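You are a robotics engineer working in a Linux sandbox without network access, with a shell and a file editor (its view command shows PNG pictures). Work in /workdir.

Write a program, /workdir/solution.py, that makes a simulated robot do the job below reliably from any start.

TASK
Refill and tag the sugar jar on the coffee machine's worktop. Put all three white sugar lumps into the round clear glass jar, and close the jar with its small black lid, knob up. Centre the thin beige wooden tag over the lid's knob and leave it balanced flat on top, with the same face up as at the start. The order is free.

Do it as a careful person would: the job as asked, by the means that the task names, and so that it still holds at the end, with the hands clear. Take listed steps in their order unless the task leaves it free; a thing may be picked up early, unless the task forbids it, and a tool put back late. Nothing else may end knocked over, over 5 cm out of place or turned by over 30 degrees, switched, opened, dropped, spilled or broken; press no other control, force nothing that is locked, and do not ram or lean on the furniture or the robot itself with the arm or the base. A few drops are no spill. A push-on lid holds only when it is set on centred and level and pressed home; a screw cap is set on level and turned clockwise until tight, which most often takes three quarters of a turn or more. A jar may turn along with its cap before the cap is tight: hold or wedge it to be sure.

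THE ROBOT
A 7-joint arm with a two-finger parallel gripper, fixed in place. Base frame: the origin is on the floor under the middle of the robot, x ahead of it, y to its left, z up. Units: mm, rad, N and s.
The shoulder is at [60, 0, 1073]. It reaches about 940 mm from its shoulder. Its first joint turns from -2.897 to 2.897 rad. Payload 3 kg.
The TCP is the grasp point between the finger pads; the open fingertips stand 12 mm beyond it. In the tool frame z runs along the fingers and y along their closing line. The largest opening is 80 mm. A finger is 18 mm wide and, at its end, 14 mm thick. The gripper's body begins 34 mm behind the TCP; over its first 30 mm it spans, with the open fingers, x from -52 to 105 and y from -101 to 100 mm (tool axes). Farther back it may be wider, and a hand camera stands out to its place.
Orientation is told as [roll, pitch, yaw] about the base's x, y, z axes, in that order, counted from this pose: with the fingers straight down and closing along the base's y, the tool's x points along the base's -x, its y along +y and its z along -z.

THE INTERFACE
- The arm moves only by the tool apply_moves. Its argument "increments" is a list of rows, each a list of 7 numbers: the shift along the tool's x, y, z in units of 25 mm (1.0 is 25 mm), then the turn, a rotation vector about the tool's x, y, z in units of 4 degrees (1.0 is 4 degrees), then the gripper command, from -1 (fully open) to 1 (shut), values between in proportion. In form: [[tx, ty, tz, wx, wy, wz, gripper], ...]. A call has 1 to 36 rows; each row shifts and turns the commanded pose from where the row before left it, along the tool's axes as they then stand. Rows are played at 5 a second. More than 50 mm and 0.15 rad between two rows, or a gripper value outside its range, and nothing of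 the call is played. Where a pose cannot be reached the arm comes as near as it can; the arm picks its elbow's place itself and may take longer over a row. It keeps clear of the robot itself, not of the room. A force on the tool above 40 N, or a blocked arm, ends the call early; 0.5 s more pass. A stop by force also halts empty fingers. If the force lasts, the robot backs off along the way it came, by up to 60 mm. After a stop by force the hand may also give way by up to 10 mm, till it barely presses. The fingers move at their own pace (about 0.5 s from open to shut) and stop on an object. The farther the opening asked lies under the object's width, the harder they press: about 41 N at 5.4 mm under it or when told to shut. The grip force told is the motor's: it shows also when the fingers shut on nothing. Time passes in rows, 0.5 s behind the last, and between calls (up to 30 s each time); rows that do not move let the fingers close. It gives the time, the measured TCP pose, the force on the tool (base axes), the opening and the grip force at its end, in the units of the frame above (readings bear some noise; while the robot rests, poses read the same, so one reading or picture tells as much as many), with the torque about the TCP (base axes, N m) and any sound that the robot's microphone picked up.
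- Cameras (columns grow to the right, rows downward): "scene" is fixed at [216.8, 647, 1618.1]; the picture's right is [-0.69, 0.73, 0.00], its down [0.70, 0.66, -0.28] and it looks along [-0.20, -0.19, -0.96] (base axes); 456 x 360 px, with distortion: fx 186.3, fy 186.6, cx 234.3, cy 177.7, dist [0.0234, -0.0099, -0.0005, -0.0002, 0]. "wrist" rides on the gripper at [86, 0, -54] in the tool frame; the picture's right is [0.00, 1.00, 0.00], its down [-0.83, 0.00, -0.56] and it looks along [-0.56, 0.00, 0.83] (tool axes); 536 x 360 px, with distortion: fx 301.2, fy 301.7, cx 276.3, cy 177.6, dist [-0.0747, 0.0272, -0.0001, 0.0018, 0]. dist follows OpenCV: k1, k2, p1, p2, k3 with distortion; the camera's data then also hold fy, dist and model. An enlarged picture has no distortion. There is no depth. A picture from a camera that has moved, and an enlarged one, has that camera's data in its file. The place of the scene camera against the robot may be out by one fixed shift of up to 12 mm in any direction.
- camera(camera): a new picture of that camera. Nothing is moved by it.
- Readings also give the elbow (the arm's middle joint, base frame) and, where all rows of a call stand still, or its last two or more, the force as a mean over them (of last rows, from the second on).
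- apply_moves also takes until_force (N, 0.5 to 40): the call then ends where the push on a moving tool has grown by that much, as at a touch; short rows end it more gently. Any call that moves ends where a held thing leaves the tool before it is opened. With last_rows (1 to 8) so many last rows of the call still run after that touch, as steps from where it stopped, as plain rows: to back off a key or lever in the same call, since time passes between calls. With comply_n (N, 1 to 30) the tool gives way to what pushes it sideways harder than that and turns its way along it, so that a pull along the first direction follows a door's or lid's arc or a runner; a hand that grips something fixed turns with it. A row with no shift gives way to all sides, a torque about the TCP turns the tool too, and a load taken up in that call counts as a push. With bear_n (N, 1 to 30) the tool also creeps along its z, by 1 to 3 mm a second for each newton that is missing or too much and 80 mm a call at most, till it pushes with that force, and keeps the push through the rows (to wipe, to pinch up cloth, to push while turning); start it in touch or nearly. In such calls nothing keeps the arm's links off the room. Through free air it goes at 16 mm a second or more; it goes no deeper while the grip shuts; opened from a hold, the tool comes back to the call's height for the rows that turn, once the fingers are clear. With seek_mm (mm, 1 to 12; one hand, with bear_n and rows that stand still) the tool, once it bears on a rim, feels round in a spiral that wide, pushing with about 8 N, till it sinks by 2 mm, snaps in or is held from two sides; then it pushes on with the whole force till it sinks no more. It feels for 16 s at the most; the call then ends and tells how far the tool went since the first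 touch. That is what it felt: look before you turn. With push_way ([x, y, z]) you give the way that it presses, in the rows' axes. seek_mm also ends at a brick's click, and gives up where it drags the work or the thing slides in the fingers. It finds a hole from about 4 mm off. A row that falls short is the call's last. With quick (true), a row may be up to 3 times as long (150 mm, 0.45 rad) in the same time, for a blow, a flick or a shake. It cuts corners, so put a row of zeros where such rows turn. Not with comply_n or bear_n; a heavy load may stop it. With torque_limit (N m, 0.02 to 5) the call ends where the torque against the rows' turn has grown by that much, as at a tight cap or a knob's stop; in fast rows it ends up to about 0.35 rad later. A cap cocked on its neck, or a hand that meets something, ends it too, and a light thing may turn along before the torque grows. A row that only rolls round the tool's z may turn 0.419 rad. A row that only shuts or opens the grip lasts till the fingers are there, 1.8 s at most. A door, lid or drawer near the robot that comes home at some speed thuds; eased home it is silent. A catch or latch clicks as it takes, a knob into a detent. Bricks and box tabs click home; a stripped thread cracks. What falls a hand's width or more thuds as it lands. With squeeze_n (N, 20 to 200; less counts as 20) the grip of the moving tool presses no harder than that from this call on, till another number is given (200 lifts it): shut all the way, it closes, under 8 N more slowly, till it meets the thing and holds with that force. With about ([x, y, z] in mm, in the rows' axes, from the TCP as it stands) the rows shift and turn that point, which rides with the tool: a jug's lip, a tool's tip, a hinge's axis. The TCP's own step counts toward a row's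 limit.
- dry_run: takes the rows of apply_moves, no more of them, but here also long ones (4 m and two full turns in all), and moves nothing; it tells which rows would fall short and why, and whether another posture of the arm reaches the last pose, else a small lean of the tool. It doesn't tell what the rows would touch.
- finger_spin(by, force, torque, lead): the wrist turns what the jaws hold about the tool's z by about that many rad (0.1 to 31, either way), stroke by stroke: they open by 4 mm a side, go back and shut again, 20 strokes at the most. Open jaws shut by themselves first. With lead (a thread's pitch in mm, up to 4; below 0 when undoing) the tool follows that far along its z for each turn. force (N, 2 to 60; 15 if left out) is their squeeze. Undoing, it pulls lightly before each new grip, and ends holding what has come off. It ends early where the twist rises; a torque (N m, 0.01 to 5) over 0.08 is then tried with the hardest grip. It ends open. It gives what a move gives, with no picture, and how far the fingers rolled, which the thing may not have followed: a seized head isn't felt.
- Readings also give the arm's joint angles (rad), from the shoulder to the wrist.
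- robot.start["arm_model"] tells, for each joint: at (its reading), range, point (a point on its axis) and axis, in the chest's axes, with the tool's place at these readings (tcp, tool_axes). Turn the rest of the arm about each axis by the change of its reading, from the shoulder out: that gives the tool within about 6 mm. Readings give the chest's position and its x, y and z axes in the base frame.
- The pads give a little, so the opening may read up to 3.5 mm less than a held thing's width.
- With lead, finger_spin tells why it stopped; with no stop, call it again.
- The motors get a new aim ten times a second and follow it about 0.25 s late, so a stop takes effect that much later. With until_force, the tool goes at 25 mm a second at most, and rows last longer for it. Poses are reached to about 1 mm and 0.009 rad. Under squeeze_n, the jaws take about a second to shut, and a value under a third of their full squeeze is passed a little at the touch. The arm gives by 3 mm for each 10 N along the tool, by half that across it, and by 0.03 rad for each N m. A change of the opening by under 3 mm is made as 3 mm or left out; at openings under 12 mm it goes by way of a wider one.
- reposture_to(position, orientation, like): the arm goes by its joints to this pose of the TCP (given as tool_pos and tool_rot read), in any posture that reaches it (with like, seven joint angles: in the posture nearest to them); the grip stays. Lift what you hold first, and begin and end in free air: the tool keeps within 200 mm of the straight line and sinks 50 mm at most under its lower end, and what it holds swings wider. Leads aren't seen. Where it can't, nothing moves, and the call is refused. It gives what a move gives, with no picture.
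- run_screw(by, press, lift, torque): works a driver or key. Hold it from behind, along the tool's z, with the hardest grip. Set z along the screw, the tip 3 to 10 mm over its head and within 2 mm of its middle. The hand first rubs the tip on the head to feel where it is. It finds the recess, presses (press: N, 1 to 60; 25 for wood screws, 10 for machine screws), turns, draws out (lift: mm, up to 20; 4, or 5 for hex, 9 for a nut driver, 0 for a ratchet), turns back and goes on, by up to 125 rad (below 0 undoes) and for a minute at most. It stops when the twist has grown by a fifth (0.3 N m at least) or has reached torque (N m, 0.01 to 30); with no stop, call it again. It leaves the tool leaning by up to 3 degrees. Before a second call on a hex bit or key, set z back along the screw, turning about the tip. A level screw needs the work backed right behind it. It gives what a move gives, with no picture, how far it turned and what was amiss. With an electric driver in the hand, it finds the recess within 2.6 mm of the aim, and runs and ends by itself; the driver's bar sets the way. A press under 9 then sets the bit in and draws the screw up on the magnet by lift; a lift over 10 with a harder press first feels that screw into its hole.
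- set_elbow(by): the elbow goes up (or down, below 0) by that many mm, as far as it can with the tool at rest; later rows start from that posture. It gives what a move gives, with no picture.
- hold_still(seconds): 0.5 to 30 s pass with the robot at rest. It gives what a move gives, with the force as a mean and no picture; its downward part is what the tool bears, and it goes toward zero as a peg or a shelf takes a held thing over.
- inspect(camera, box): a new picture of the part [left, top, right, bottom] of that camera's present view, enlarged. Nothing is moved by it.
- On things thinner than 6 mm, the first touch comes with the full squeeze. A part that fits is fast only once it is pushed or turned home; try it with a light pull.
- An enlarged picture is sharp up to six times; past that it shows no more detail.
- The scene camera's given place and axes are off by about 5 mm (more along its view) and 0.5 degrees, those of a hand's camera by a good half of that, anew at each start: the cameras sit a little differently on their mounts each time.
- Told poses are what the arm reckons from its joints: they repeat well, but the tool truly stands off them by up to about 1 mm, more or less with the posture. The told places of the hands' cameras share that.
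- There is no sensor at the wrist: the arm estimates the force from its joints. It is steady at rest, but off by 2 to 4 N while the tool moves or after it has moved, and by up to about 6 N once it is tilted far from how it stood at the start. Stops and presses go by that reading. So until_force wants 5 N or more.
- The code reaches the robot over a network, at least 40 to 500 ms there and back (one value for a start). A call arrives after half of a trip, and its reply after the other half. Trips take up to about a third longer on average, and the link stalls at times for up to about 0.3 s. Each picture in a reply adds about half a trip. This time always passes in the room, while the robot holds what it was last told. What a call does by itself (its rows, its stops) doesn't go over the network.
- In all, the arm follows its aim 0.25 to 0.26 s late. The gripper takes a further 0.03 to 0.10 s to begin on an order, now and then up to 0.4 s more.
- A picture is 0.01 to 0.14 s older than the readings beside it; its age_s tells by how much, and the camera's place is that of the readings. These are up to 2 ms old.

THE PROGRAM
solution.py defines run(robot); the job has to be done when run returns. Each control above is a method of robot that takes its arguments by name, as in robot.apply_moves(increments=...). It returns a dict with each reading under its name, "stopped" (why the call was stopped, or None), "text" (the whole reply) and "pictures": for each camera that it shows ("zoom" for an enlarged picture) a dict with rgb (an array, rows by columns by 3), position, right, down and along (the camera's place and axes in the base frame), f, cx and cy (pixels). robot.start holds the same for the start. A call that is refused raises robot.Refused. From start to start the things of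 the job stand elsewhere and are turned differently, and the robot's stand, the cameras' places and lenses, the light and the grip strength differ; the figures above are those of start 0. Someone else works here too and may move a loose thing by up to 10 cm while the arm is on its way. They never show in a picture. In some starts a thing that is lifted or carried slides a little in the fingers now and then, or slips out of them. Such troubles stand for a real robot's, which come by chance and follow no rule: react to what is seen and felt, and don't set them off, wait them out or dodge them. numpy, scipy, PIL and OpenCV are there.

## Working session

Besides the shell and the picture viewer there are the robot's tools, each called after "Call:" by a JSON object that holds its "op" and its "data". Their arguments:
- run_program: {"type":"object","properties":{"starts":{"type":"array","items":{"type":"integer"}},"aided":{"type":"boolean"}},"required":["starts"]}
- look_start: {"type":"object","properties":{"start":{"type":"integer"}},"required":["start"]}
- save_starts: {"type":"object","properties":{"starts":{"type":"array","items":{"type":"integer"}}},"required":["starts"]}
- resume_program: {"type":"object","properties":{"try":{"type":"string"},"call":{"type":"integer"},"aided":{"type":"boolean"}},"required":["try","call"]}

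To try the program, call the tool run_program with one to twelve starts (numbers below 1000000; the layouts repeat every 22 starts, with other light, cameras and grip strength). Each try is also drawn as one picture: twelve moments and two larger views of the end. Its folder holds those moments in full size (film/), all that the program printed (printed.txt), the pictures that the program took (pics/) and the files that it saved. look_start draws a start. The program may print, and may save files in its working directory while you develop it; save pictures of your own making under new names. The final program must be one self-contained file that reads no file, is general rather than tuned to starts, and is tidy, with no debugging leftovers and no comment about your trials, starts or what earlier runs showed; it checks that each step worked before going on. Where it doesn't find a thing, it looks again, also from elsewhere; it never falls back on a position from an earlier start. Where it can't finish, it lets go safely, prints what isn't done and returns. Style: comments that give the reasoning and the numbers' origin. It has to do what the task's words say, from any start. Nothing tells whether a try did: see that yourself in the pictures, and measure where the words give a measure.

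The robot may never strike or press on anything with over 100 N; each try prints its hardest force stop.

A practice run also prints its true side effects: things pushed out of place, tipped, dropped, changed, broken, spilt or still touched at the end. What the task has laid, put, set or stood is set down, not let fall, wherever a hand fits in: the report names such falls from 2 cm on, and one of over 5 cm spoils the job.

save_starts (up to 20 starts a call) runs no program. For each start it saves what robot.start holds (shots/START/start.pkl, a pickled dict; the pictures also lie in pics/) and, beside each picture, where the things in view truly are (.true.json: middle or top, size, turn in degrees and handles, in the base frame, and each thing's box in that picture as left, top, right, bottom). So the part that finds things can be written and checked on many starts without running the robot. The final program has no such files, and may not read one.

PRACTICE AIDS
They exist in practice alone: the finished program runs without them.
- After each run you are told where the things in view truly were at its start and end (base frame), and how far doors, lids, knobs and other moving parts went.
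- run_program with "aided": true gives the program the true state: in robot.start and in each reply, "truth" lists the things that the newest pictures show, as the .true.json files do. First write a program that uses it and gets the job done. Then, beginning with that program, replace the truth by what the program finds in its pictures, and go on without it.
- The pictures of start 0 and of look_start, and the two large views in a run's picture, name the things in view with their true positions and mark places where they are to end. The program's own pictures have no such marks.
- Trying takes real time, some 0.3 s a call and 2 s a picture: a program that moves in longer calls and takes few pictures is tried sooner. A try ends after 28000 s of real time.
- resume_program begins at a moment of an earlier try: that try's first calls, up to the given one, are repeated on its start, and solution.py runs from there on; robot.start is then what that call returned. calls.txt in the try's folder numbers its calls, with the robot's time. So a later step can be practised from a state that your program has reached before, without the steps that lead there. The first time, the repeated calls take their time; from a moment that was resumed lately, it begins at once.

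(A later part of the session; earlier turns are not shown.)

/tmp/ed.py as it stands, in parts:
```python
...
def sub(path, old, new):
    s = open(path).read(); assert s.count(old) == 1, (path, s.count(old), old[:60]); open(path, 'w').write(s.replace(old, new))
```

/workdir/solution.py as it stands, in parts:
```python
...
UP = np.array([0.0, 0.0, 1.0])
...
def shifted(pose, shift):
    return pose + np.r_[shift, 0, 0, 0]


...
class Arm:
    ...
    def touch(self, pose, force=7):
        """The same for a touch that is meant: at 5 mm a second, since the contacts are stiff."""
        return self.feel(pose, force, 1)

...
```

```bash
cd /workdir && sed -n 1,430p src/f_job.py
```

```text
# ------------------------------------------------------------------------------------- the job

# Places to look over the worktop from: u, v, h, yaw from facing the wall, pitch. The first three
# show all of it; the others look behind things, and vary the posture for the calibration.
LOOKOUTS = [(0, -230, 365, 0, 0), (170, -170, 300, 0.7, 0), (-170, -190, 300, -0.7, 0),
            (-170, -60, 230, 0, 0.3), (-30, -180, 200, 0, -0.35), (190, -60, 230, 0, 0.3)]
ZERO = np.zeros(6)
# For each kind: the opening to come with, the squeeze, and the widths that tell of a good hold.
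GRIPS = {"lump": (30, 20, (9, 22)), "lid": (36, 35, (13, 20)), "tag": (62, 20, (43, 51))}
# For each kind: the height at which it is let go in or on the jar, and the hover above that.
# The fingers widen behind their pads and would meet the rim with the TCP 19 mm below it, so they
# go 12 mm deep with a lump. From higher hovers the wrist would reach the wall cupboard.
SEATS = {"lump": (JAR_H - 12, 65), "lid": (SEAT_H, 40), "tag": (KNOB_H, 27)}
LEANS = (0, -0.15, 0.15, -0.3, 0.3)     # pitches that gain reach, or room beside the brewer
# Shifts that take the hand out from under the brewer's overhang, in the room's axes.
ASIDES = np.array([(0, -70, 0), (70, 0, 0), (-70, 0, 0), (0, -130, 0)])
IN_PLACE = 46       # a jar that has had to give way ends within this of its place
PERCH = COASTER_R - 8   # a tag whose middle is this far out on the coaster still lies firmly

# A way to work somewhere: how awkward it is, the opening, and its poses from a hover on.
Way = collections.namedtuple("Way", "cost opening poses")


def way_down(cost, opening, pose, room):
    """The way along the fingers, with a halt 30 mm short of the pose."""
    hover = backed(pose, max(room.top + HOVER - pose[2], 30))
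    return Way(cost, opening, [hover, backed(pose, 30), pose])


def entries(poses, room):
    """A way's poses as they are; then, in case the brewer overhangs them, with the hand coming
    down before or beside the halt and sliding in from there, 10 mm lower."""
    yield poses
    if len(poses) == 3:
        hover, halt, last = poses
        for aside in ASIDES @ room.axes.T:
            low = backed(halt, -10)
            yield [shifted(hover, aside), shifted(low, aside), low, last]


def raised(tag, room):
    """Whether the tag lies flat on something that lets the fingers reach past it."""
    return tag.foot[2] > room.top + COASTER_H - 2 and tag.tilt < 0.06


def grasps(thing, room, leans=None):
    """The ways to take the thing squarely, with these leans; without them, in any manner."""
    opening = GRIPS[thing.kind][0]
    period = {"lump": np.pi / 2, "tag": np.pi, "lid": np.pi / 6}[thing.kind]
    turns, skews = np.arange(0, 2 * np.pi - 0.1, period), [0]
    manners = [(0, opening, 0, 0, 0)]   # cost, opening, roll, and the shifts ahead and aside
    # The heights, above its underside, of the part to take and of the fingertips.
    aim, tips = (LID_H - 10, 20) if thing.kind == "lid" else (thing.size[2] / 2, 3)
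    if thing.kind == "tag":     # down to the worktop, also from the coaster
        tips = max(room.top - thing.foot[2], -COASTER_H)
    if leans is None:
        leans = np.linspace(-0.7, 0.7, 15)      # beyond that the hand's body meets the worktop
        if thing.kind == "lump":
            # Up to 0.4 rad askew, the shutting pads turn a thing square to themselves.
            skews = [0, -0.2, 0.2, -0.4, 0.4]
            # With more roll the higher pad would pass over the lump. In a corner the hand may
            # also come wide open and off centre: one finger then rakes the lump in.
            manners += [(0.4, opening, roll, 0, 0) for roll in (-0.1, 0.1)]
            manners += [(1, 80, 0, 0, aside) for aside in (-28, 28)]
        elif thing.kind == "tag":
            skews = [0, -0.2, 0.2, -0.4, 0.4]
            manners = [(abs(ahead) / 50, 72, 0, ahead, 0) for ahead in (0, -28, 28)]
    elif thing.kind == "tag" and raised(thing, room):
        # Past the coaster's edge. Shifted ahead, the hand keeps the whole tag in its picture.
        manners = [(ahead / 20, 56, 0, ahead, 0) for ahead in (0, 11, 14, 17, 22)]
    ways = []
    for side, skew, pitch, manner in itertools.product(turns, skews, leans, manners):
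        cost, opening, roll, ahead, aside = manner
        yaw = (room.facing if thing.kind == "lid" else thing.yaw) + side
        pose = np.r_[thing.foot + turn(UP * yaw) @ [ahead, 0, 0], yaw + skew, pitch, roll]
        axes = axes_of(pose)
        # The part to take comes to lie 4 mm from the pads' ends, or as near that as can be.
        pose = shifted(pose, UP * aim - axes[:, 2] * (TIP - 4) + axes[:, 1] * aside)
        pose[2] = thing.foot[2] + tips - (fingers(opening) @ axes[2]).min()
        cost += abs(pitch) + 1.5 * abs(skew) + 0.1 * abs(wrap(yaw - room.facing))
        ways.append(way_down(cost, opening, pose, room))
    return ways


def pushes(jar, shift, parts):
    """The ways to slide the jar, with or without its lid. The open fingers cradle its wall, so it
    follows even a little askew; their friction keeps it from tipping."""
    ways, opening = [], 75
    touching = np.sqrt(JAR_R ** 2 - (opening / 2) ** 2) + 9     # from the TCP to the jar's middle
    for askew, side, lean, height in itertools.product((0, -0.3, 0.3), (0, np.pi), LEANS, (68, 78)):
        bearing = np.arctan2(shift[1], shift[0]) + askew
        ahead = turn(UP * bearing)[:, 0]
        touch = np.r_[jar.foot - ahead * touching + UP * height, bearing + side, lean, 0]
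        if min(part.distance(HAND @ axes_of(touch).T + touch[:3]).min() for part in parts) > 4:
            start = shifted(touch, -ahead * 11)
            ways.append(Way(abs(askew) + abs(lean) + height / 50, opening,
                            [shifted(start, UP * (HOVER - height)), start, touch,
                             shifted(touch, shift)]))
    return ways


def pose_over(place, yaw, held):
    """The pose at which a held thing (given for the ZERO pose) stands level on the place."""
    x, y, z = FINGERS_DOWN @ held.axes[:, 2]
    pose = np.array([0, 0, 0, yaw, np.arctan2(x, np.hypot(y, z)), np.arctan(y / z)])
    return shifted(pose, place - held.carried(ZERO, pose).foot)


class Job:
    TRIES = 12

    def __init__(self, robot):
        self.robot = robot
        self.arm = Arm(robot)
        self.chain = Chain(robot.start)
        self.mount = None
        self.room = None
        self.things = []        # what stands about, as last seen
        self.held = None        # what is in the fingers, as it would lie with the hand at ZERO
        self.goal = ZERO        # where the latest way ends ...
        self.spoilt = []        # ... and where those ended that led to a setback
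        self.alarms = []        # where the jar was unexpectedly seen
        self.home = None        # where the jar stood at first ...
        self.astray = 0.0       # ... and how far from there the hand has left it
        self.filled = self.perchings = 0
        self.closed = self.tagged = False

    # ---- what is known

    def all(self, kind):
        return [thing for thing in self.things if thing.kind == kind]

    def the(self, kind):
        if not self.all(kind):
            raise Trouble(f"the {kind} isn't to be seen")
        return self.all(kind)[0]

    def others(self, *things):
        return [other for other in self.things if other not in things]

    def on_jar(self, thing):
        return thing.foot[2] > self.room.top + JAR_H / 2

    def jar_things(self):
        """The jar, and the lid if that is on it."""
        return [self.the("jar")] + [lid for lid in self.all("lid") if self.on_jar(lid)]

    def from_home(self, jar):
        return np.linalg.norm(jar.foot - self.home)

    # ---- looking

    def look(self, box=None):
        self.arm.rest()
        reply = (self.robot.camera(camera="wrist") if box is None
                 else self.robot.inspect(camera="wrist", box=box))
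        picture, = reply["pictures"].values()
        return View(picture, self.arm.pose, self.arm.opening, self.mount)

    def first_views(self):
        """The start's picture; then, for as long as asked, pictures all round."""
        arm = self.arm
        yield View(self.robot.start["pictures"]["wrist"], arm.pose, arm.opening, self.mount)
        # Nothing is known of the room yet. So the hand draws back toward the shoulder, stays
        # high, and turns about the wrist, 200 mm above it.
        shoulder = self.chain.points[0]
        x, y, _ = arm.pose[:3] - shoulder
        bearing, reach = np.arctan2(y, x), np.hypot(x, y)
        wrist = arm.pose[:3] + UP * 200 - np.array([x, y, 0]) * np.clip(1 - 400 / reach, 0, 0.15)
        for pitch, turns in ((-0.3, (0, 0.8, 1.6, -0.8, -1.6)), (0.1, (-1.2, -0.4, 0.4, 1.2))):
            for yaw in bearing + np.array(turns):
                pose = backed(np.r_[wrist, yaw, pitch, 0], -200)
                pose[3] += 2 * np.pi * np.round((arm.pose[3] - yaw) / (2 * np.pi))
                if self.chain.follow(arm.joints, steps(arm.pose, pose, 30, 0.2)):
                    arm.sweep([pose])
                    yield self.look()
                    yield self.look([134, 70, 402, 250])    # far off, the bars blur unless enlarged

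    def find_room(self):
        for view in self.first_views():
            frame = Room(np.r_[view.pose[:2], USUAL_TOP], 0)
            self.room, score = find_grille([view], frame, 760, np.arange(0, np.pi, 0.06), 2)
            # Other things match by up to 0.35.
            if score > 0.45:
                break
        else:
            raise Trouble("the coffee machine isn't to be seen")
        views = self.look_over()
        self.room, _ = find_grille(views, self.room, 110, np.arange(-0.07, 0.07, 0.01), 1)
        self.take_stock(views)
        views += self.look_round(LOOKOUTS[3:])
        self.mount, self.room.origin[2] = calibrate(views, self.room)
        self.room, _ = find_grille(views, self.room, 90, np.arange(-0.03, 0.03, 0.003), 0.5)
        self.take_stock(views)

    def look_round(self, lookouts):
        """The views from those of the lookouts that the arm can reach."""
        views = []
        for u, v, h, yaw, pitch in lookouts:
            pose = np.r_[self.room.at(u, v, h), self.room.facing + yaw, pitch, 0]
            route = self.planner(self.things).route(self.arm.joints, self.arm.pose, pose)
            if route:
                self.arm.sweep(route[0])
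                views.append(self.look())
        return views

    def look_over(self):
        views = self.look_round(LOOKOUTS[:3])
        if not views:
            raise Trouble("there is no way to look over the worktop")
        return views

    def find_jar(self, views):
        """The open jar; or, if it was last seen closed, the jar and its lid; or nothing."""
        if any(map(self.on_jar, self.all("lid"))):
            return self.find_closed_jar(views)
        return find("jar", views, self.room, [])[:1]

    def find_closed_jar(self, views):
        for lid in find_lid(views, self.room, SEAT_H):
            lid = fit(lid, views, self.room, [])    # the glass has to show round it
            if lid and lid.score > SURE["lid"]:
                return [Thing("jar", lid.foot - UP * SEAT_H), lid]
        return []

    def take_stock(self, views):
        room = self.room
        jars = find("jar", views, room, [])[:1]
        self.closed = self.closed and not jars      # a lid that sits right hides the rim
        coasters = find("coaster", views, room, jars)[:1]
        lids, beside_jar = [], [view.past(*jars) for view in views]
        for lid in [] if self.closed else find_lid(beside_jar, room, COASTER_H / 2):
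            bare = any(lid.apart(coaster) > COASTER_R for coaster in coasters)
            lids = find_lid(beside_jar, room, 0 if bare else COASTER_H, lid)
        things = (jars + lids if jars and lids else self.find_closed_jar(views) or jars + lids)
        tags = find_tag(views, room, things, coasters)
        if not things and any(map(self.on_jar, self.all("lid"))):
            # The tag may hide the lid. The jar is measured anew before anything is put on it.
            things = self.jar_things()
        things += coasters + tags
        lumps = [lump for lump in find("lump", views, room, things)
                 if all(thing.distance(lump.foot + UP * 6) > 3 for thing in things)]
        # From afar a lump's turn is up to 0.15 rad off, so a close measurement is kept.
        known = [lump for lump in self.all("lump") if lump.close]
        self.things = things + [next((old for old in known if old.apart(lump) < 3), lump)
                                for lump in lumps]
        if self.home is None and self.mount is not None and self.all("jar"):
            self.home = self.the("jar").foot

    def survey(self):
        """Looks everything over anew; if the count is wrong, from more places."""
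        views = self.look_over()
        self.take_stock(views)
        if (not all(self.all(kind) for kind in ("jar", "lid", "tag"))
                or len(self.all("lump")) != max(3 - self.filled, 0)):
            behind = [(u, v + 70, HOVER, yaw, 0) for yaw in (-1.4, 1.4)
                      for u, v, _ in (self.room.local(jar.foot) for jar in self.all("jar"))]
            self.take_stock(views + self.look_round(LOOKOUTS[3:] + behind))

    def confirm(self, thing, view):
        """Measures the thing again where it was last seen."""
        beside = [other for other in self.things if other.apart(thing) > 20]
        if thing.kind == "lid" and not self.on_jar(thing):
            level = thing.foot[2] - self.room.top
            found, = find_lid([view.past(self.the("jar"))], self.room, level, thing) or [None]
        else:
            found = fit(thing, [view], self.room, beside)
        if found is None or found.score < 0.8 * SURE[thing.kind]:
            seen = view.sees(thing.placed(outline(thing, view)[0]), self.room, beside)
            if seen.mean() < 0.7 or thing.kind == "lump" and in_glare(thing, view):
                return thing
            thing.close = False
            raise Trouble(f"the {thing.kind} is no longer where it was")
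        found.close = True
        self.things = self.others(thing) + [found]
        return found

    def mind_jar(self, view):
        """The jar is the one loose thing that is tall enough to be in the hand's way. Seen aslant,
        other rings in the glass may pass for its rim, so the same alarm is raised only once."""
        old, found = self.jar_things(), self.find_jar([self.past_load(view)])
        if (found and 8 < found[0].apart(old[0]) < 130
                and all(found[0].apart(alarm) > 8 for alarm in self.alarms)):
            self.alarms.append(found[0])
            self.things = self.others(*old) + found
            raise Trouble("the jar is no longer where it was")

    def past_load(self, view):
        return view.past(self.held.carried(ZERO, view.pose)) if self.held else view

    def hides_jar(self, view):
        """Whether the load leaves less than a quarter of the rim or lid in view."""
        top = self.jar_things()[-1]
        return self.past_load(view).sees(top.placed(outline(top, view)[0]), self.room,
                                         []).mean() < 0.25

    def peek(self):
        """A view of the jar past the load: from a little ahead, aside or above."""
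        pose = self.arm.pose
        choices = [[shifted(pose, turn(UP * pose[3]) @ shift)]
                   for shift in ((30, 0, 5), (0, 40, 5), (0, -40, 5), (0, 0, 45))]
        self.arm.go(*self.first_clear(choices, []))
        return self.look()

    def measure_jar(self, view):
        """Measures the jar by its rim, or by its lid. Returns whether it stood where expected."""
        old = self.jar_things()
        found = fit(old[-1], [self.past_load(view)], self.room, [])
        if found is None or found.score < 0.8 * SURE[found.kind]:
            return False
        self.things = self.others(*old) + [found]
        if found.kind == "lid":
            self.things.append(Thing("jar", found.foot - UP * SEAT_H))
        return True

    def check_jar(self, view):
        if not self.measure_jar(view):
            raise Trouble("the jar is no longer where it was")

    def seek_jar(self):
        """Looks for the jar from higher up, with the load kept over the worktop."""
        old = self.jar_things()
        u, v, _ = self.room.local(old[0].foot)
        for lookout in ((u, min(v + 30, -40), 260, 0, 0.1), (u, -150, 260, 0, 0),
                        (u / 2, -120, 300, -u / 400, 0)):
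            for view in self.look_round([lookout]):
                found = self.find_jar([self.past_load(view)])
                if found:
                    self.things = self.others(*old) + found
                    return
        raise Trouble("the jar isn't to be seen")

    def measure_held(self, view):
        """Where the load lies in the fingers now: it may have slid, or swung about the pads."""
        guess = self.held.carried(ZERO, view.pose)
        found = match_held(guess, view)
        if guess.kind == "lid":
            # The match is good to 2 mm and 4 degrees: within that, the grasp tells it better.
            if (np.linalg.norm(found.foot - guess.foot) < 2.5
                    and found.axes[:, 2] @ guess.axes[:, 2] > np.cos(0.1)):
                return
        elif found.score < 0.42:    # a tag that is there scores over 0.5
            raise Trouble("the tag isn't to be seen in the fingers")
        self.held = found.carried(view.pose, ZERO)

    # ---- planning

    def planner(self, things, opening=None):
        load = None
        if self.held and self.held.kind != "lump":
            x, y, _ = self.held.corners().max(0)
            load = self.held.placed(box_skin((-x, x), (-y, y), (0, 4), 12)) @ FINGERS_DOWN
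        return Planner(self.chain, self.room, things, opening or self.arm.opening, load)

    def reaches(self, planner, pose):
        return any(planner.arm_gap(arrival, pose) > planner.TIGHT - 1
                   for _, arrival in planner.arrivals(self.arm.joints, self.arm.pose, pose))

    def fits(self, way, aims):
        """Whether hand and arm find room at the way's end."""
        planner, last = self.planner(self.others(*aims), way.opening), way.poses[-1]
        return planner.hand_gap(last) >= planner.TIGHT and self.reaches(planner, last)

    def doubt(self, way):
        """How often a like way has led to a setback: glare or a tight spot would do so again."""
        return sum(np.linalg.norm(change[:3]) < 30 and abs(wrap(change[3])) < 0.5
                   for change in (way.poses[-1] - pose for pose in self.spoilt))

    def plan(self, ways, things, aims, height=HOVER):
        """Finds the best way that the arm can reach and follow, touching none of the things but
        the aims. Returns the route to its hover, at least this high, and the way; or None."""
        joints, here = self.arm.joints, self.arm.pose
        beside = [thing for thing in things if thing not in aims]
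        planners = {opening: self.planner(beside, opening) for opening in {w.opening for w in ways}}
        queue = sorted((way.cost + self.doubt(way), number, False)
                       for number, way in enumerate(ways))
        while queue:
            cost, number, weighed = heapq.heappop(queue)
            way = ways[number]
            close, last = planners[way.opening], way.poses[-1]
            if not weighed:
                # Each mm of gap that is missing to 16 mm counts like 2 degrees of lean.
                gap = close.hand_gap(last)
                if gap >= close.TIGHT:
                    heapq.heappush(queue, (cost + 0.035 * max(16 - gap, 0), number, True))
            elif self.reaches(close, last):
                for poses in entries(way.poses, self.room):
                    line = np.vstack([poses[0], path(poses, 15, 1)])
                    if all(close.hand_gap(pose) >= close.TIGHT for pose in line[::-1]):
                        far = self.planner(things, way.opening)
                        route = far.route(joints, here, poses[0], height)
                        if route and close.clear(route[1], line) is not None:
                            return route[0], way._replace(poses=poses)
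        return None

    def approach(self, plan):
        """Goes to the plan's hover, and returns its way."""
        if plan is None:
            raise Trouble("the hand finds no room")
        route, way = plan
        self.goal = way.poses[-1]
        if not self.held:
            self.arm.grip(way.opening)
        self.arm.sweep(route, 15 if self.held else 30)      # slowly, so that no load is flung
        return way

    def first_clear(self, choices, aims):
        """The first of these lists of poses that the arm can follow from here. Having been
        corrected after a closer look, they may use up half of the least gap."""
        arm, planner = self.arm, self.planner(self.others(*aims))
        for corners in choices:
            poses = path([arm.pose, *map(arm.near, corners)], 15, 0.1)
            if planner.clear(arm.joints, poses, planner.TIGHT / 2) is not None:
                return corners
        raise Trouble("the hand's way is no longer clear")

    def plan_seat(self, load, things):
        """The plan for putting this load (given for the ZERO pose) into or onto the jar."""
        room, (height, hover), opening = self.room, SEATS[load.kind], GRIPS[load.kind][0]
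        jar, = [thing for thing in things if thing.kind == "jar"]
        place = jar.foot + UP * height
        ways = []
        for yaw in room.facing + np.arange(-8, 8) * np.pi / 8:
            # Edges show best with the dark worktop, not the floor, behind jar and load.
            behind = room.inset(place + turn(UP * yaw)[:, 0] * 150)
            cost = 0.1 * abs(yaw - room.facing) - min(behind, 60) / 600
            # With a lump it is the hand that has to be centred, and it may lean as it likes.
            poses = ([np.r_[place, yaw, lean, 0] for lean in LEANS] if load.kind == "lump"
                     else [pose_over(place, yaw, load)])
            ways += [Way(cost + abs(pose[4]), opening, [shifted(pose, UP * hover), pose])
```

```bash
cd /workdir && sed -n 431,850p src/f_job.py
```

```text
                     for pose in poses]
        return self.plan(ways, things, [jar, *filter(self.on_jar, things)])

    def settable(self, thing, way, things):
        """Whether the thing, taken this way, can be set on the jar. The arm will stand
        differently by then, so it has to do a little lower and higher too."""
        return all(self.plan_seat(thing.carried(shifted(way.poses[-1], UP * mm), ZERO), things)
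                   for mm in (-2, 4))

    def plan_grasp(self, thing, things):
        if thing.kind == "lump":
            return self.plan(grasps(thing, self.room), things, [thing])
        for lean in LEANS:
            plan = self.plan(grasps(thing, self.room, [lean]), things, [thing])
            if plan and self.settable(thing, plan[1], things):
                return plan
        return None

    def plan_put_down(self):
        """The plan for setting the load down in the open, so that it is easy to take again."""
        room, ways = self.room, []
        for u, v in itertools.product(range(-200, 300, 50), (-120, -70)):
            place = room.at(u, v, 0)
            gap = min([thing.distance(place) for thing in self.things if thing.kind != "jar"]
                      + [jar.distance(place) - 70 for jar in self.all("jar")]
                      + [room.distance(place)])
            if gap > 55:
                for yaw in room.facing + np.arange(-4, 4) * np.pi / 4:
                    cost = abs(u) / 300 + abs(yaw - room.facing) / 3 - min(gap, 100) / 100
                    ways.append(way_down(cost, self.arm.opening + 14,
                                         pose_over(place, yaw, self.held), room))
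        return self.plan(ways, self.things, [])

    def plan_perch(self, bearing):
        """The plan for laying the tag across the coaster's edge, near this bearing from its middle.
        It comes in lengthwise and low: should it slip, it can't land on its other face."""
        coaster, ways = self.the("coaster"), []
        for yaw in bearing + np.arange(-6, 7) * 0.3:
            outward = turn(UP * yaw)[:, 0]
            pose = pose_over(coaster.foot + outward * PERCH + UP * COASTER_H, yaw, self.held)
            outside = shifted(pose, outward * 55 + UP * 22)
            if self.room.inset(outside[:3]) > 60:
                ways.append(Way(abs(yaw - bearing), GRIPS["tag"][0], [outside, pose]))
        return self.plan(ways, self.things, [coaster], 0)

    # ---- taking and carrying

    def raise_elbow(self):
        """Move by move the elbow drifts aside, till the shoulder is at its limits. So it is set
        upright again now and then, in the free air before the worktop."""
        arm = self.arm
        if abs(arm.joints[2]) > 0.6 and self.look_round([(0, -260, 300, 0, 0)]):
            x, y, _ = arm.pose[:3] - self.chain.points[0]
            arm.reposture([np.arctan2(y, x), arm.joints[1], 0, arm.joints[3], 0, *arm.joints[5:]])

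    def slidable(self, parts, shift, beside):
        """Whether the jar's way is free, and the hand can push it along there."""
        length = np.linalg.norm(shift)
        wall = np.vstack([parts[0].placed(circle(JAR_R + 5, 2)) + shift * mm / length
                          for mm in np.arange(length, min(20, length / 2), -25)])
        gaps = [self.room.inset(wall), self.room.distance(wall)]
        return (np.min(gaps + [other.distance(wall) for other in beside]) > 0
                and self.plan(pushes(parts[0], shift, parts), beside + parts, parts) is not None)

    def jar_takes(self, kind, things):
        """Whether the hand finds room over the jar with this kind. The tag needs the most."""
        if kind == "lump":
            return self.plan_seat(Thing(kind, np.zeros(3)), things) is not None
        tag = Thing("tag", self.room.origin)
        return any(self.settable(tag, grasps(tag, self.room, [lean])[0], things) for lean in LEANS)

    def plan_return(self, parts, beside):
        """The shift that takes the jar to its place, or else to 25 mm from there; or None."""
        for shift in self.home - parts[0].foot + np.vstack([np.zeros(3), circle(25, 0, 8)]):
            if (np.linalg.norm(shift) > 10 and self.slidable(parts, shift, beside)
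                    and self.jar_takes("tag", beside + [part.changed(shift) for part in parts])):
                return shift
        return None

    def plan_push(self, thing):
        """A short shift of the jar after which the hand fits in at the thing."""
        parts = self.jar_things()
        jar, beside = parts[0], self.others(*parts)
        taking = [way for way in grasps(thing, self.room) if self.fits(way, [thing, *parts])]
        away = np.arctan2(*(jar.foot - thing.foot)[1::-1])
        bearings = away + np.array(sorted(np.arange(-7, 8) * np.pi / 12, key=abs))
        shifts = [turn(UP * bearing)[:, 0] * mm for mm in (25, 44, 65) for bearing in bearings]
        if self.from_home(jar) > 20:
            shifts.insert(0, self.home - jar.foot)
        for shift in sorted(shifts, key=lambda s: self.from_home(jar.changed(s)) > IN_PLACE):
            moved = [part.changed(shift) for part in parts]
            if (not self.slidable(parts, shift, beside)
                    or not self.plan(taking, beside + moved, [thing])):
                continue
            if self.from_home(moved[0]) <= IN_PLACE:
                if self.jar_takes("tag", beside + moved):
                    return shift
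            # It may leave its place only for a lump: it can go back before it is closed.
            elif (thing.kind == "lump" and self.jar_takes("lump", beside + moved)
                  and self.plan_return(moved, self.others(thing, *parts)) is not None):
                return shift
        raise Trouble(f"the hand finds no room at the {thing.kind}")

    def return_jar(self):
        """Slides the jar back to its place. Returns whether there was a way to."""
        parts = self.jar_things()
        shift = self.plan_return(parts, self.others(*parts))
        if shift is not None:
            self.slide_jar(shift)
        return shift is not None

    def slide_jar(self, shift):
        arm, parts = self.arm, self.jar_things()
        plan = self.plan(pushes(parts[0], shift, parts), self.things, parts)
        hover, start, touch, end = self.approach(plan).poses
        self.mind_jar(self.look())
        arm.go(start)
        for pose in (touch, end):
            arm.feel(pose, 15, 3)
        arm.grip(80)        # else the jar may stay wedged and come back with the fingers
        self.things = self.others(*parts) + [part.changed(shift) for part in parts]
        self.astray = self.from_home(self.the("jar"))
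        for change in (start - touch, hover - start):
            arm.go(arm.pose + change)
        self.survey()
        self.astray = self.from_home(self.the("jar"))

    def take(self, thing, plan, stay_low=False):
        """Goes to the thing, measuring it twice on the way, and lifts it."""
        arm = self.arm
        _, squeeze, (narrowest, widest) = GRIPS[thing.kind]
        way = self.approach(plan)
        *entry, halt, grasp = way.poses
        halt = halt - grasp
        for corners in (entry[1:], []):
            view = self.look()
            if not self.on_jar(thing):
                self.mind_jar(view)
            old, thing = thing, self.confirm(thing, view)
            spin = 0 if thing.kind == "lid" else wrap(thing.yaw - old.yaw)
            # Where the hand has no room to follow a lump's turn, the pads make up for 0.2 rad.
            spins = [spin, spin - np.clip(spin, -0.2, 0.2)] if thing.kind == "lump" else [spin]
            ends = [grasp + np.r_[thing.foot - old.foot, spin, 0, 0] for spin in spins]
            *corners, grasp = self.first_clear([[*corners, end + halt, end] for end in ends],
                                               [thing])
            for pose in corners:
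                arm.go(pose)
        if thing.kind == "tag":
            # Each mm of hold on its edge counts, so the fingertips find the worktop by touch.
            arm.go(shifted(grasp, UP * 9))
            arm.touch(shifted(grasp, -UP * 4))
            if arm.pose[2] > grasp[2] + 3:
                raise Trouble("the fingers didn't come down beside the tag")
        elif arm.feel(grasp) and arm.pose[2] > grasp[2] + 2:
            raise Trouble(f"the fingers met something on the way to the {thing.kind}")
        held = thing.carried(arm.pose, ZERO)
        held.foot[1] = 0        # the fingers centre it as they shut
        arm.grip(0, squeeze_n=squeeze)
        if not narrowest < arm.opening < widest:
            arm.grip(way.opening)
            raise Trouble(f"the fingers didn't get the {thing.kind}")
        self.held, self.things = held, self.others(thing)
        way_back = [arm.pose + halt, *map(arm.near, entry[::-1])]
        arm.sweep(way_back[:-1] if stay_low else way_back, 15)
        self.check_hold()

    def lay(self, pose, opening):
        """Lowers the load to where it bears, at about this pose, and opens the fingers."""
        arm = self.arm
        arm.touch(backed(pose, -10))
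        if arm.pose[2] > pose[2] + 15:
            raise Trouble(f"the {self.held.kind} met something on its way down")
        self.things.append(self.held.carried(ZERO, pose))
        arm.grip(opening)
        self.held = None

    def put_down(self):
        """Sets the load on the worktop; there it comes to lie flat again."""
        arm = self.arm
        way = self.approach(self.plan_put_down())
        *entry, last = way.poses
        self.mind_jar(self.look())
        for pose in entry[1:]:
            arm.go(pose)
        self.lay(last, way.opening)
        arm.sweep([arm.near(pose) for pose in entry[::-1]], 10)

    def perch(self, tag):
        """On the worktop the pads get hold of only 2 mm of the tag's edge, so the least slide
        would drop it, perhaps onto the jar and over. It is therefore first laid across the
        coaster's edge, where the fingers can reach past it. Returns whether that was done."""
        arm = self.arm
        if raised(tag, self.room) or not self.all("coaster") or self.perchings == 5:
            return False
        bearing = np.arctan2(*(tag.foot - self.the("coaster").foot)[1::-1])
        ways = [way._replace(cost=way.cost + 0.2 * abs(wrap(way.poses[-1][3] - bearing)))
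                for way in grasps(tag, self.room, LEANS)]
        plan = self.plan(ways, self.things, [tag])
        if not plan:
            return False
        self.perchings += 1
        self.take(tag, plan, stay_low=True)
        self.approach(self.plan_perch(bearing))
        view = self.look()
        self.check_hold()
        self.measure_held(view)
        coaster = self.confirm(self.the("coaster"), self.past_load(view))
        place = coaster.foot + turn(UP * arm.pose[3]) @ [PERCH, 0, COASTER_H]
        pose = pose_over(place, arm.pose[3], self.held)
        arm.go(shifted(pose, UP * 12))
        self.lay(pose, GRIPS["tag"][0])
        self.withdraw()
        return True

    def fetch(self, kind):
        """Takes the thing of this kind that is nearest to the jar; or, if the hand finds no room
        there, the next one. If it finds room at none, the thing or the jar has to give way."""
        for _ in range(6):
            self.raise_elbow()
            self.the(kind)
            # Someone may have moved the jar to where the hand doesn't fit in above it.
            if (self.from_home(self.the("jar")) > 20 and not self.jar_takes(kind, self.things)
                    and self.return_jar()):
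                continue
            things = sorted(self.all(kind), key=self.the("jar").apart)
            if kind == "tag" and self.perch(things[0]):
                continue
            for thing in things:
                plan = self.plan_grasp(thing, self.things)
                if plan:
                    return self.take(thing, plan)
            plan = kind != "lump" and self.plan(grasps(thing, self.room), self.things, [thing])
            if plan:
                self.take(thing, plan)
                self.put_down()
                self.survey()
            else:
                self.slide_jar(self.plan_push(things[0]))
        raise Trouble(f"the hand finds no room at the {kind}")

    def holding(self):
        return self.held is not None and self.arm.opening > GRIPS[self.held.kind][2][0]

    def check_hold(self):
        if not self.holding():
            raise Trouble(f"the {self.held.kind} has slipped out of the fingers")

    def bring(self):
        """Carries the load to its hover over the jar, wherever that is now, and measures both."""
        self.the("jar")
        for _ in range(4):
            self.approach(self.plan_seat(self.held, self.things))
            view = self.look()
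            self.check_hold()
            if self.held.kind != "lump":
                self.measure_held(view)
            if self.measure_jar(self.peek() if self.hides_jar(view) else view):
                return
            self.spoilt.append(self.goal)
            self.seek_jar()
        raise Trouble("the jar doesn't stay in its place")

    def set_on_jar(self, force):
        """Centres the load over the jar and lowers it until it bears.
        Returns by how much it then stands too high."""
        arm, height = self.arm, SEATS[self.held.kind][0]
        self.bring()
        for _ in range(3):
            seat = pose_over(self.the("jar").foot + UP * height, arm.pose[3], self.held)
            above, _ = self.first_clear([[shifted(seat, UP * 15), seat]], self.jar_things())
            arm.go(above)
            view = self.look()
            self.check_hold()
            self.measure_held(view)
            if self.held.kind == "tag" and not self.hides_jar(view):
                self.check_jar(view)
            load = self.held.carried(ZERO, arm.pose)
            if load.apart(self.the("jar")) < 1.2 and load.tilt < 0.04:
                break
        else:
            raise Trouble(f"the {load.kind} doesn't keep still in the fingers")
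        seat = pose_over(self.the("jar").foot + UP * height, arm.pose[3], self.held)
        if not arm.touch(shifted(seat, -UP * 8), force):
            raise Trouble(f"the {load.kind} met nothing to stand on")
        return arm.pose[2] - seat[2]

    def let_go(self, by):
        rise = SEATS[self.held.kind][1]
        self.arm.grip(self.arm.opening + by)
        self.held = None
        self.arm.sweep([shifted(self.arm.pose, UP * 10)], 4)
        self.arm.sweep([shifted(self.arm.pose, UP * (rise - 10))], 15)

    # ---- the three steps

    def add_lump(self):
        arm = self.arm
        self.fetch("lump")
        self.bring()
        inside = np.r_[self.the("jar").foot + UP * SEATS["lump"][0], arm.pose[3:]]
        arm.go(shifted(inside, UP * 35))
        self.check_jar(self.look())
        inside[:2] = self.the("jar").foot[:2]
        if arm.feel(inside, 7, 3) and arm.pose[2] > inside[2] + 6:
            raise Trouble("the fingers met the jar's rim")
        self.check_hold()
        self.let_go(5)
        self.filled += 1

    def fill_jar(self):
        while self.all("lump"):
            self.add_lump()
            if not self.all("lump"):
                self.survey()   # none may be left on the worktop

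    def put_jar_back(self):
        if self.astray > IN_PLACE:
            self.raise_elbow()
            self.return_jar()
        if self.astray > IN_PLACE:
            raise Trouble("the jar didn't go back to its place")

    def close_jar(self):
        self.fetch("lid")
        # On the rim instead of in the mouth, the plug would stand 6 mm high.
        if self.set_on_jar(10) > 3.5:
            raise Trouble("the lid doesn't sink into the jar")
        rim = self.the("jar")
        self.things.append(Thing("lid", rim.foot + UP * SEAT_H))
        self.let_go(14)
        # The plug has 3.5 mm of play in the mouth.
        if not self.measure_jar(self.look()) or self.the("lid").apart(rim) > 4:
            raise Trouble("the lid doesn't sit in the jar's mouth")
        self.closed = True

    def place_tag(self):
        if not self.closed:
            self.close_jar()
        self.fetch("tag")
        if self.set_on_jar(6) > 4:
            raise Trouble("the tag doesn't lie on the knob")
        tag = Thing("tag", self.the("jar").foot + UP * KNOB_H,
                    turn(UP * self.held.carried(ZERO, self.arm.pose).yaw))
        self.things.append(tag)
        self.let_go(14)
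        tag = self.confirm(tag, self.look())
        if tag.score < SURE["tag"] or tag.apart(self.the("lid")) > 3:
            raise Trouble("the tag doesn't lie flat and centred")
        for view in self.look_round(LOOKOUTS[:1]):
            self.confirm(tag, view)
        self.tagged = True

    # ---- setbacks

    def withdraw(self):
        """Back along the fingers till their tips are above the jar. From under the brewer's
        overhang the hand first slides out, as it came in."""
        arm, planner, here = self.arm, self.planner(self.things), self.arm.pose
        height = here[2] - self.room.top
        if height > HOVER - 3:
            return
        high = backed(here, (HOVER - height) / -axes_of(here)[2, 2])
        choices = [[high]] + [[low, shifted(low, aside), shifted(high, aside)]
                              for low in (backed(here, 20), here)
                              for aside in ASIDES @ self.room.axes.T]
        gaps = [planner.least_gap(arm.joints, path([here, *way], 15, 1)) for way in choices]
        for pose in choices[np.argmax(np.minimum(gaps, planner.TIGHT))]:
            before = arm.pose
            if arm.feel(pose, 15, 5):
                arm.sweep([before], 5)
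                raise Trouble("the hand met something on its way out")

    def clear_hand(self):
        self.arm.rest()
        if not self.holding():
            self.held = None
        self.withdraw()
        if self.held:
            self.put_down()

    def persist(self, step):
        """Does the step. After a setback, it begins anew with an empty hand and a new look."""
        for attempt in range(self.TRIES):
            try:
                if attempt:
                    self.clear_hand()
                    self.survey()
                return step()
            except Trouble as trouble:
                print(f"Setback: {trouble}.")
                if self.holding() or not self.held:     # a slip is no fault of the way
                    self.spoilt.append(self.goal)
        self.clear_hand()
        self.survey()

    def work(self):
        self.find_room()
        for step in (self.fill_jar, self.put_jar_back, self.close_jar):
            self.persist(step)
        if self.closed:
            self.persist(self.place_tag)

    def undone(self):
        return [words for words, done in (
            (f"only {self.filled} of the lumps are known to be in the jar", self.filled >= 3),
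            ("the jar isn't back in its place", self.astray <= IN_PLACE),
            ("the jar isn't closed", self.closed),
            ("the tag isn't on the knob", self.tagged)) if not done]


def run(robot):
    job = Job(robot)
    try:
        job.work()
    except Trouble as trouble:
        print(f"Stopped: {trouble}.")
    for words in job.undone():
        print(f"Not done: {words}.")
```

```bash
cd /workdir && cp -r src src_v8 && python3 - <<'E'
exec(open('/tmp/ed.py').read())
sub('src/f_job.py', "if not arm.touch(shifted(seat, -UP * 8), force):", "if not arm.touch(shifted(seat, -UP * 10), force):")
E
./mk.sh final && grep -n "truth\|pickle\|open(" solution.py; wc -l solution.py; ls runs | sed 's/.*start//' | sort -n | uniq | tr '\n' ' '; ls shots | tr '\n' ' '
```

```text
1880 solution.py
0 1 2 3 4 6 8 9 10 11 12 13 14 16 19 20 25 28 33 36 44 45 46 47 48 49 50 51 52 53 54 55 56 57 58 59 60 61 62 63 64 65 66 67 68 69 70 71 72 73 74 75 76 77 78 79 80 81 82 83 84 85 87 89 90 92 93 94 96 97 0 1 10 11 12 13 14 15 16 17 18 19 2 20 21 22 23 24 25 26 27 28 29 3 30 31 32 33 34 35 36 37 38 39 4 5 6 7 71 8 9 94 
```

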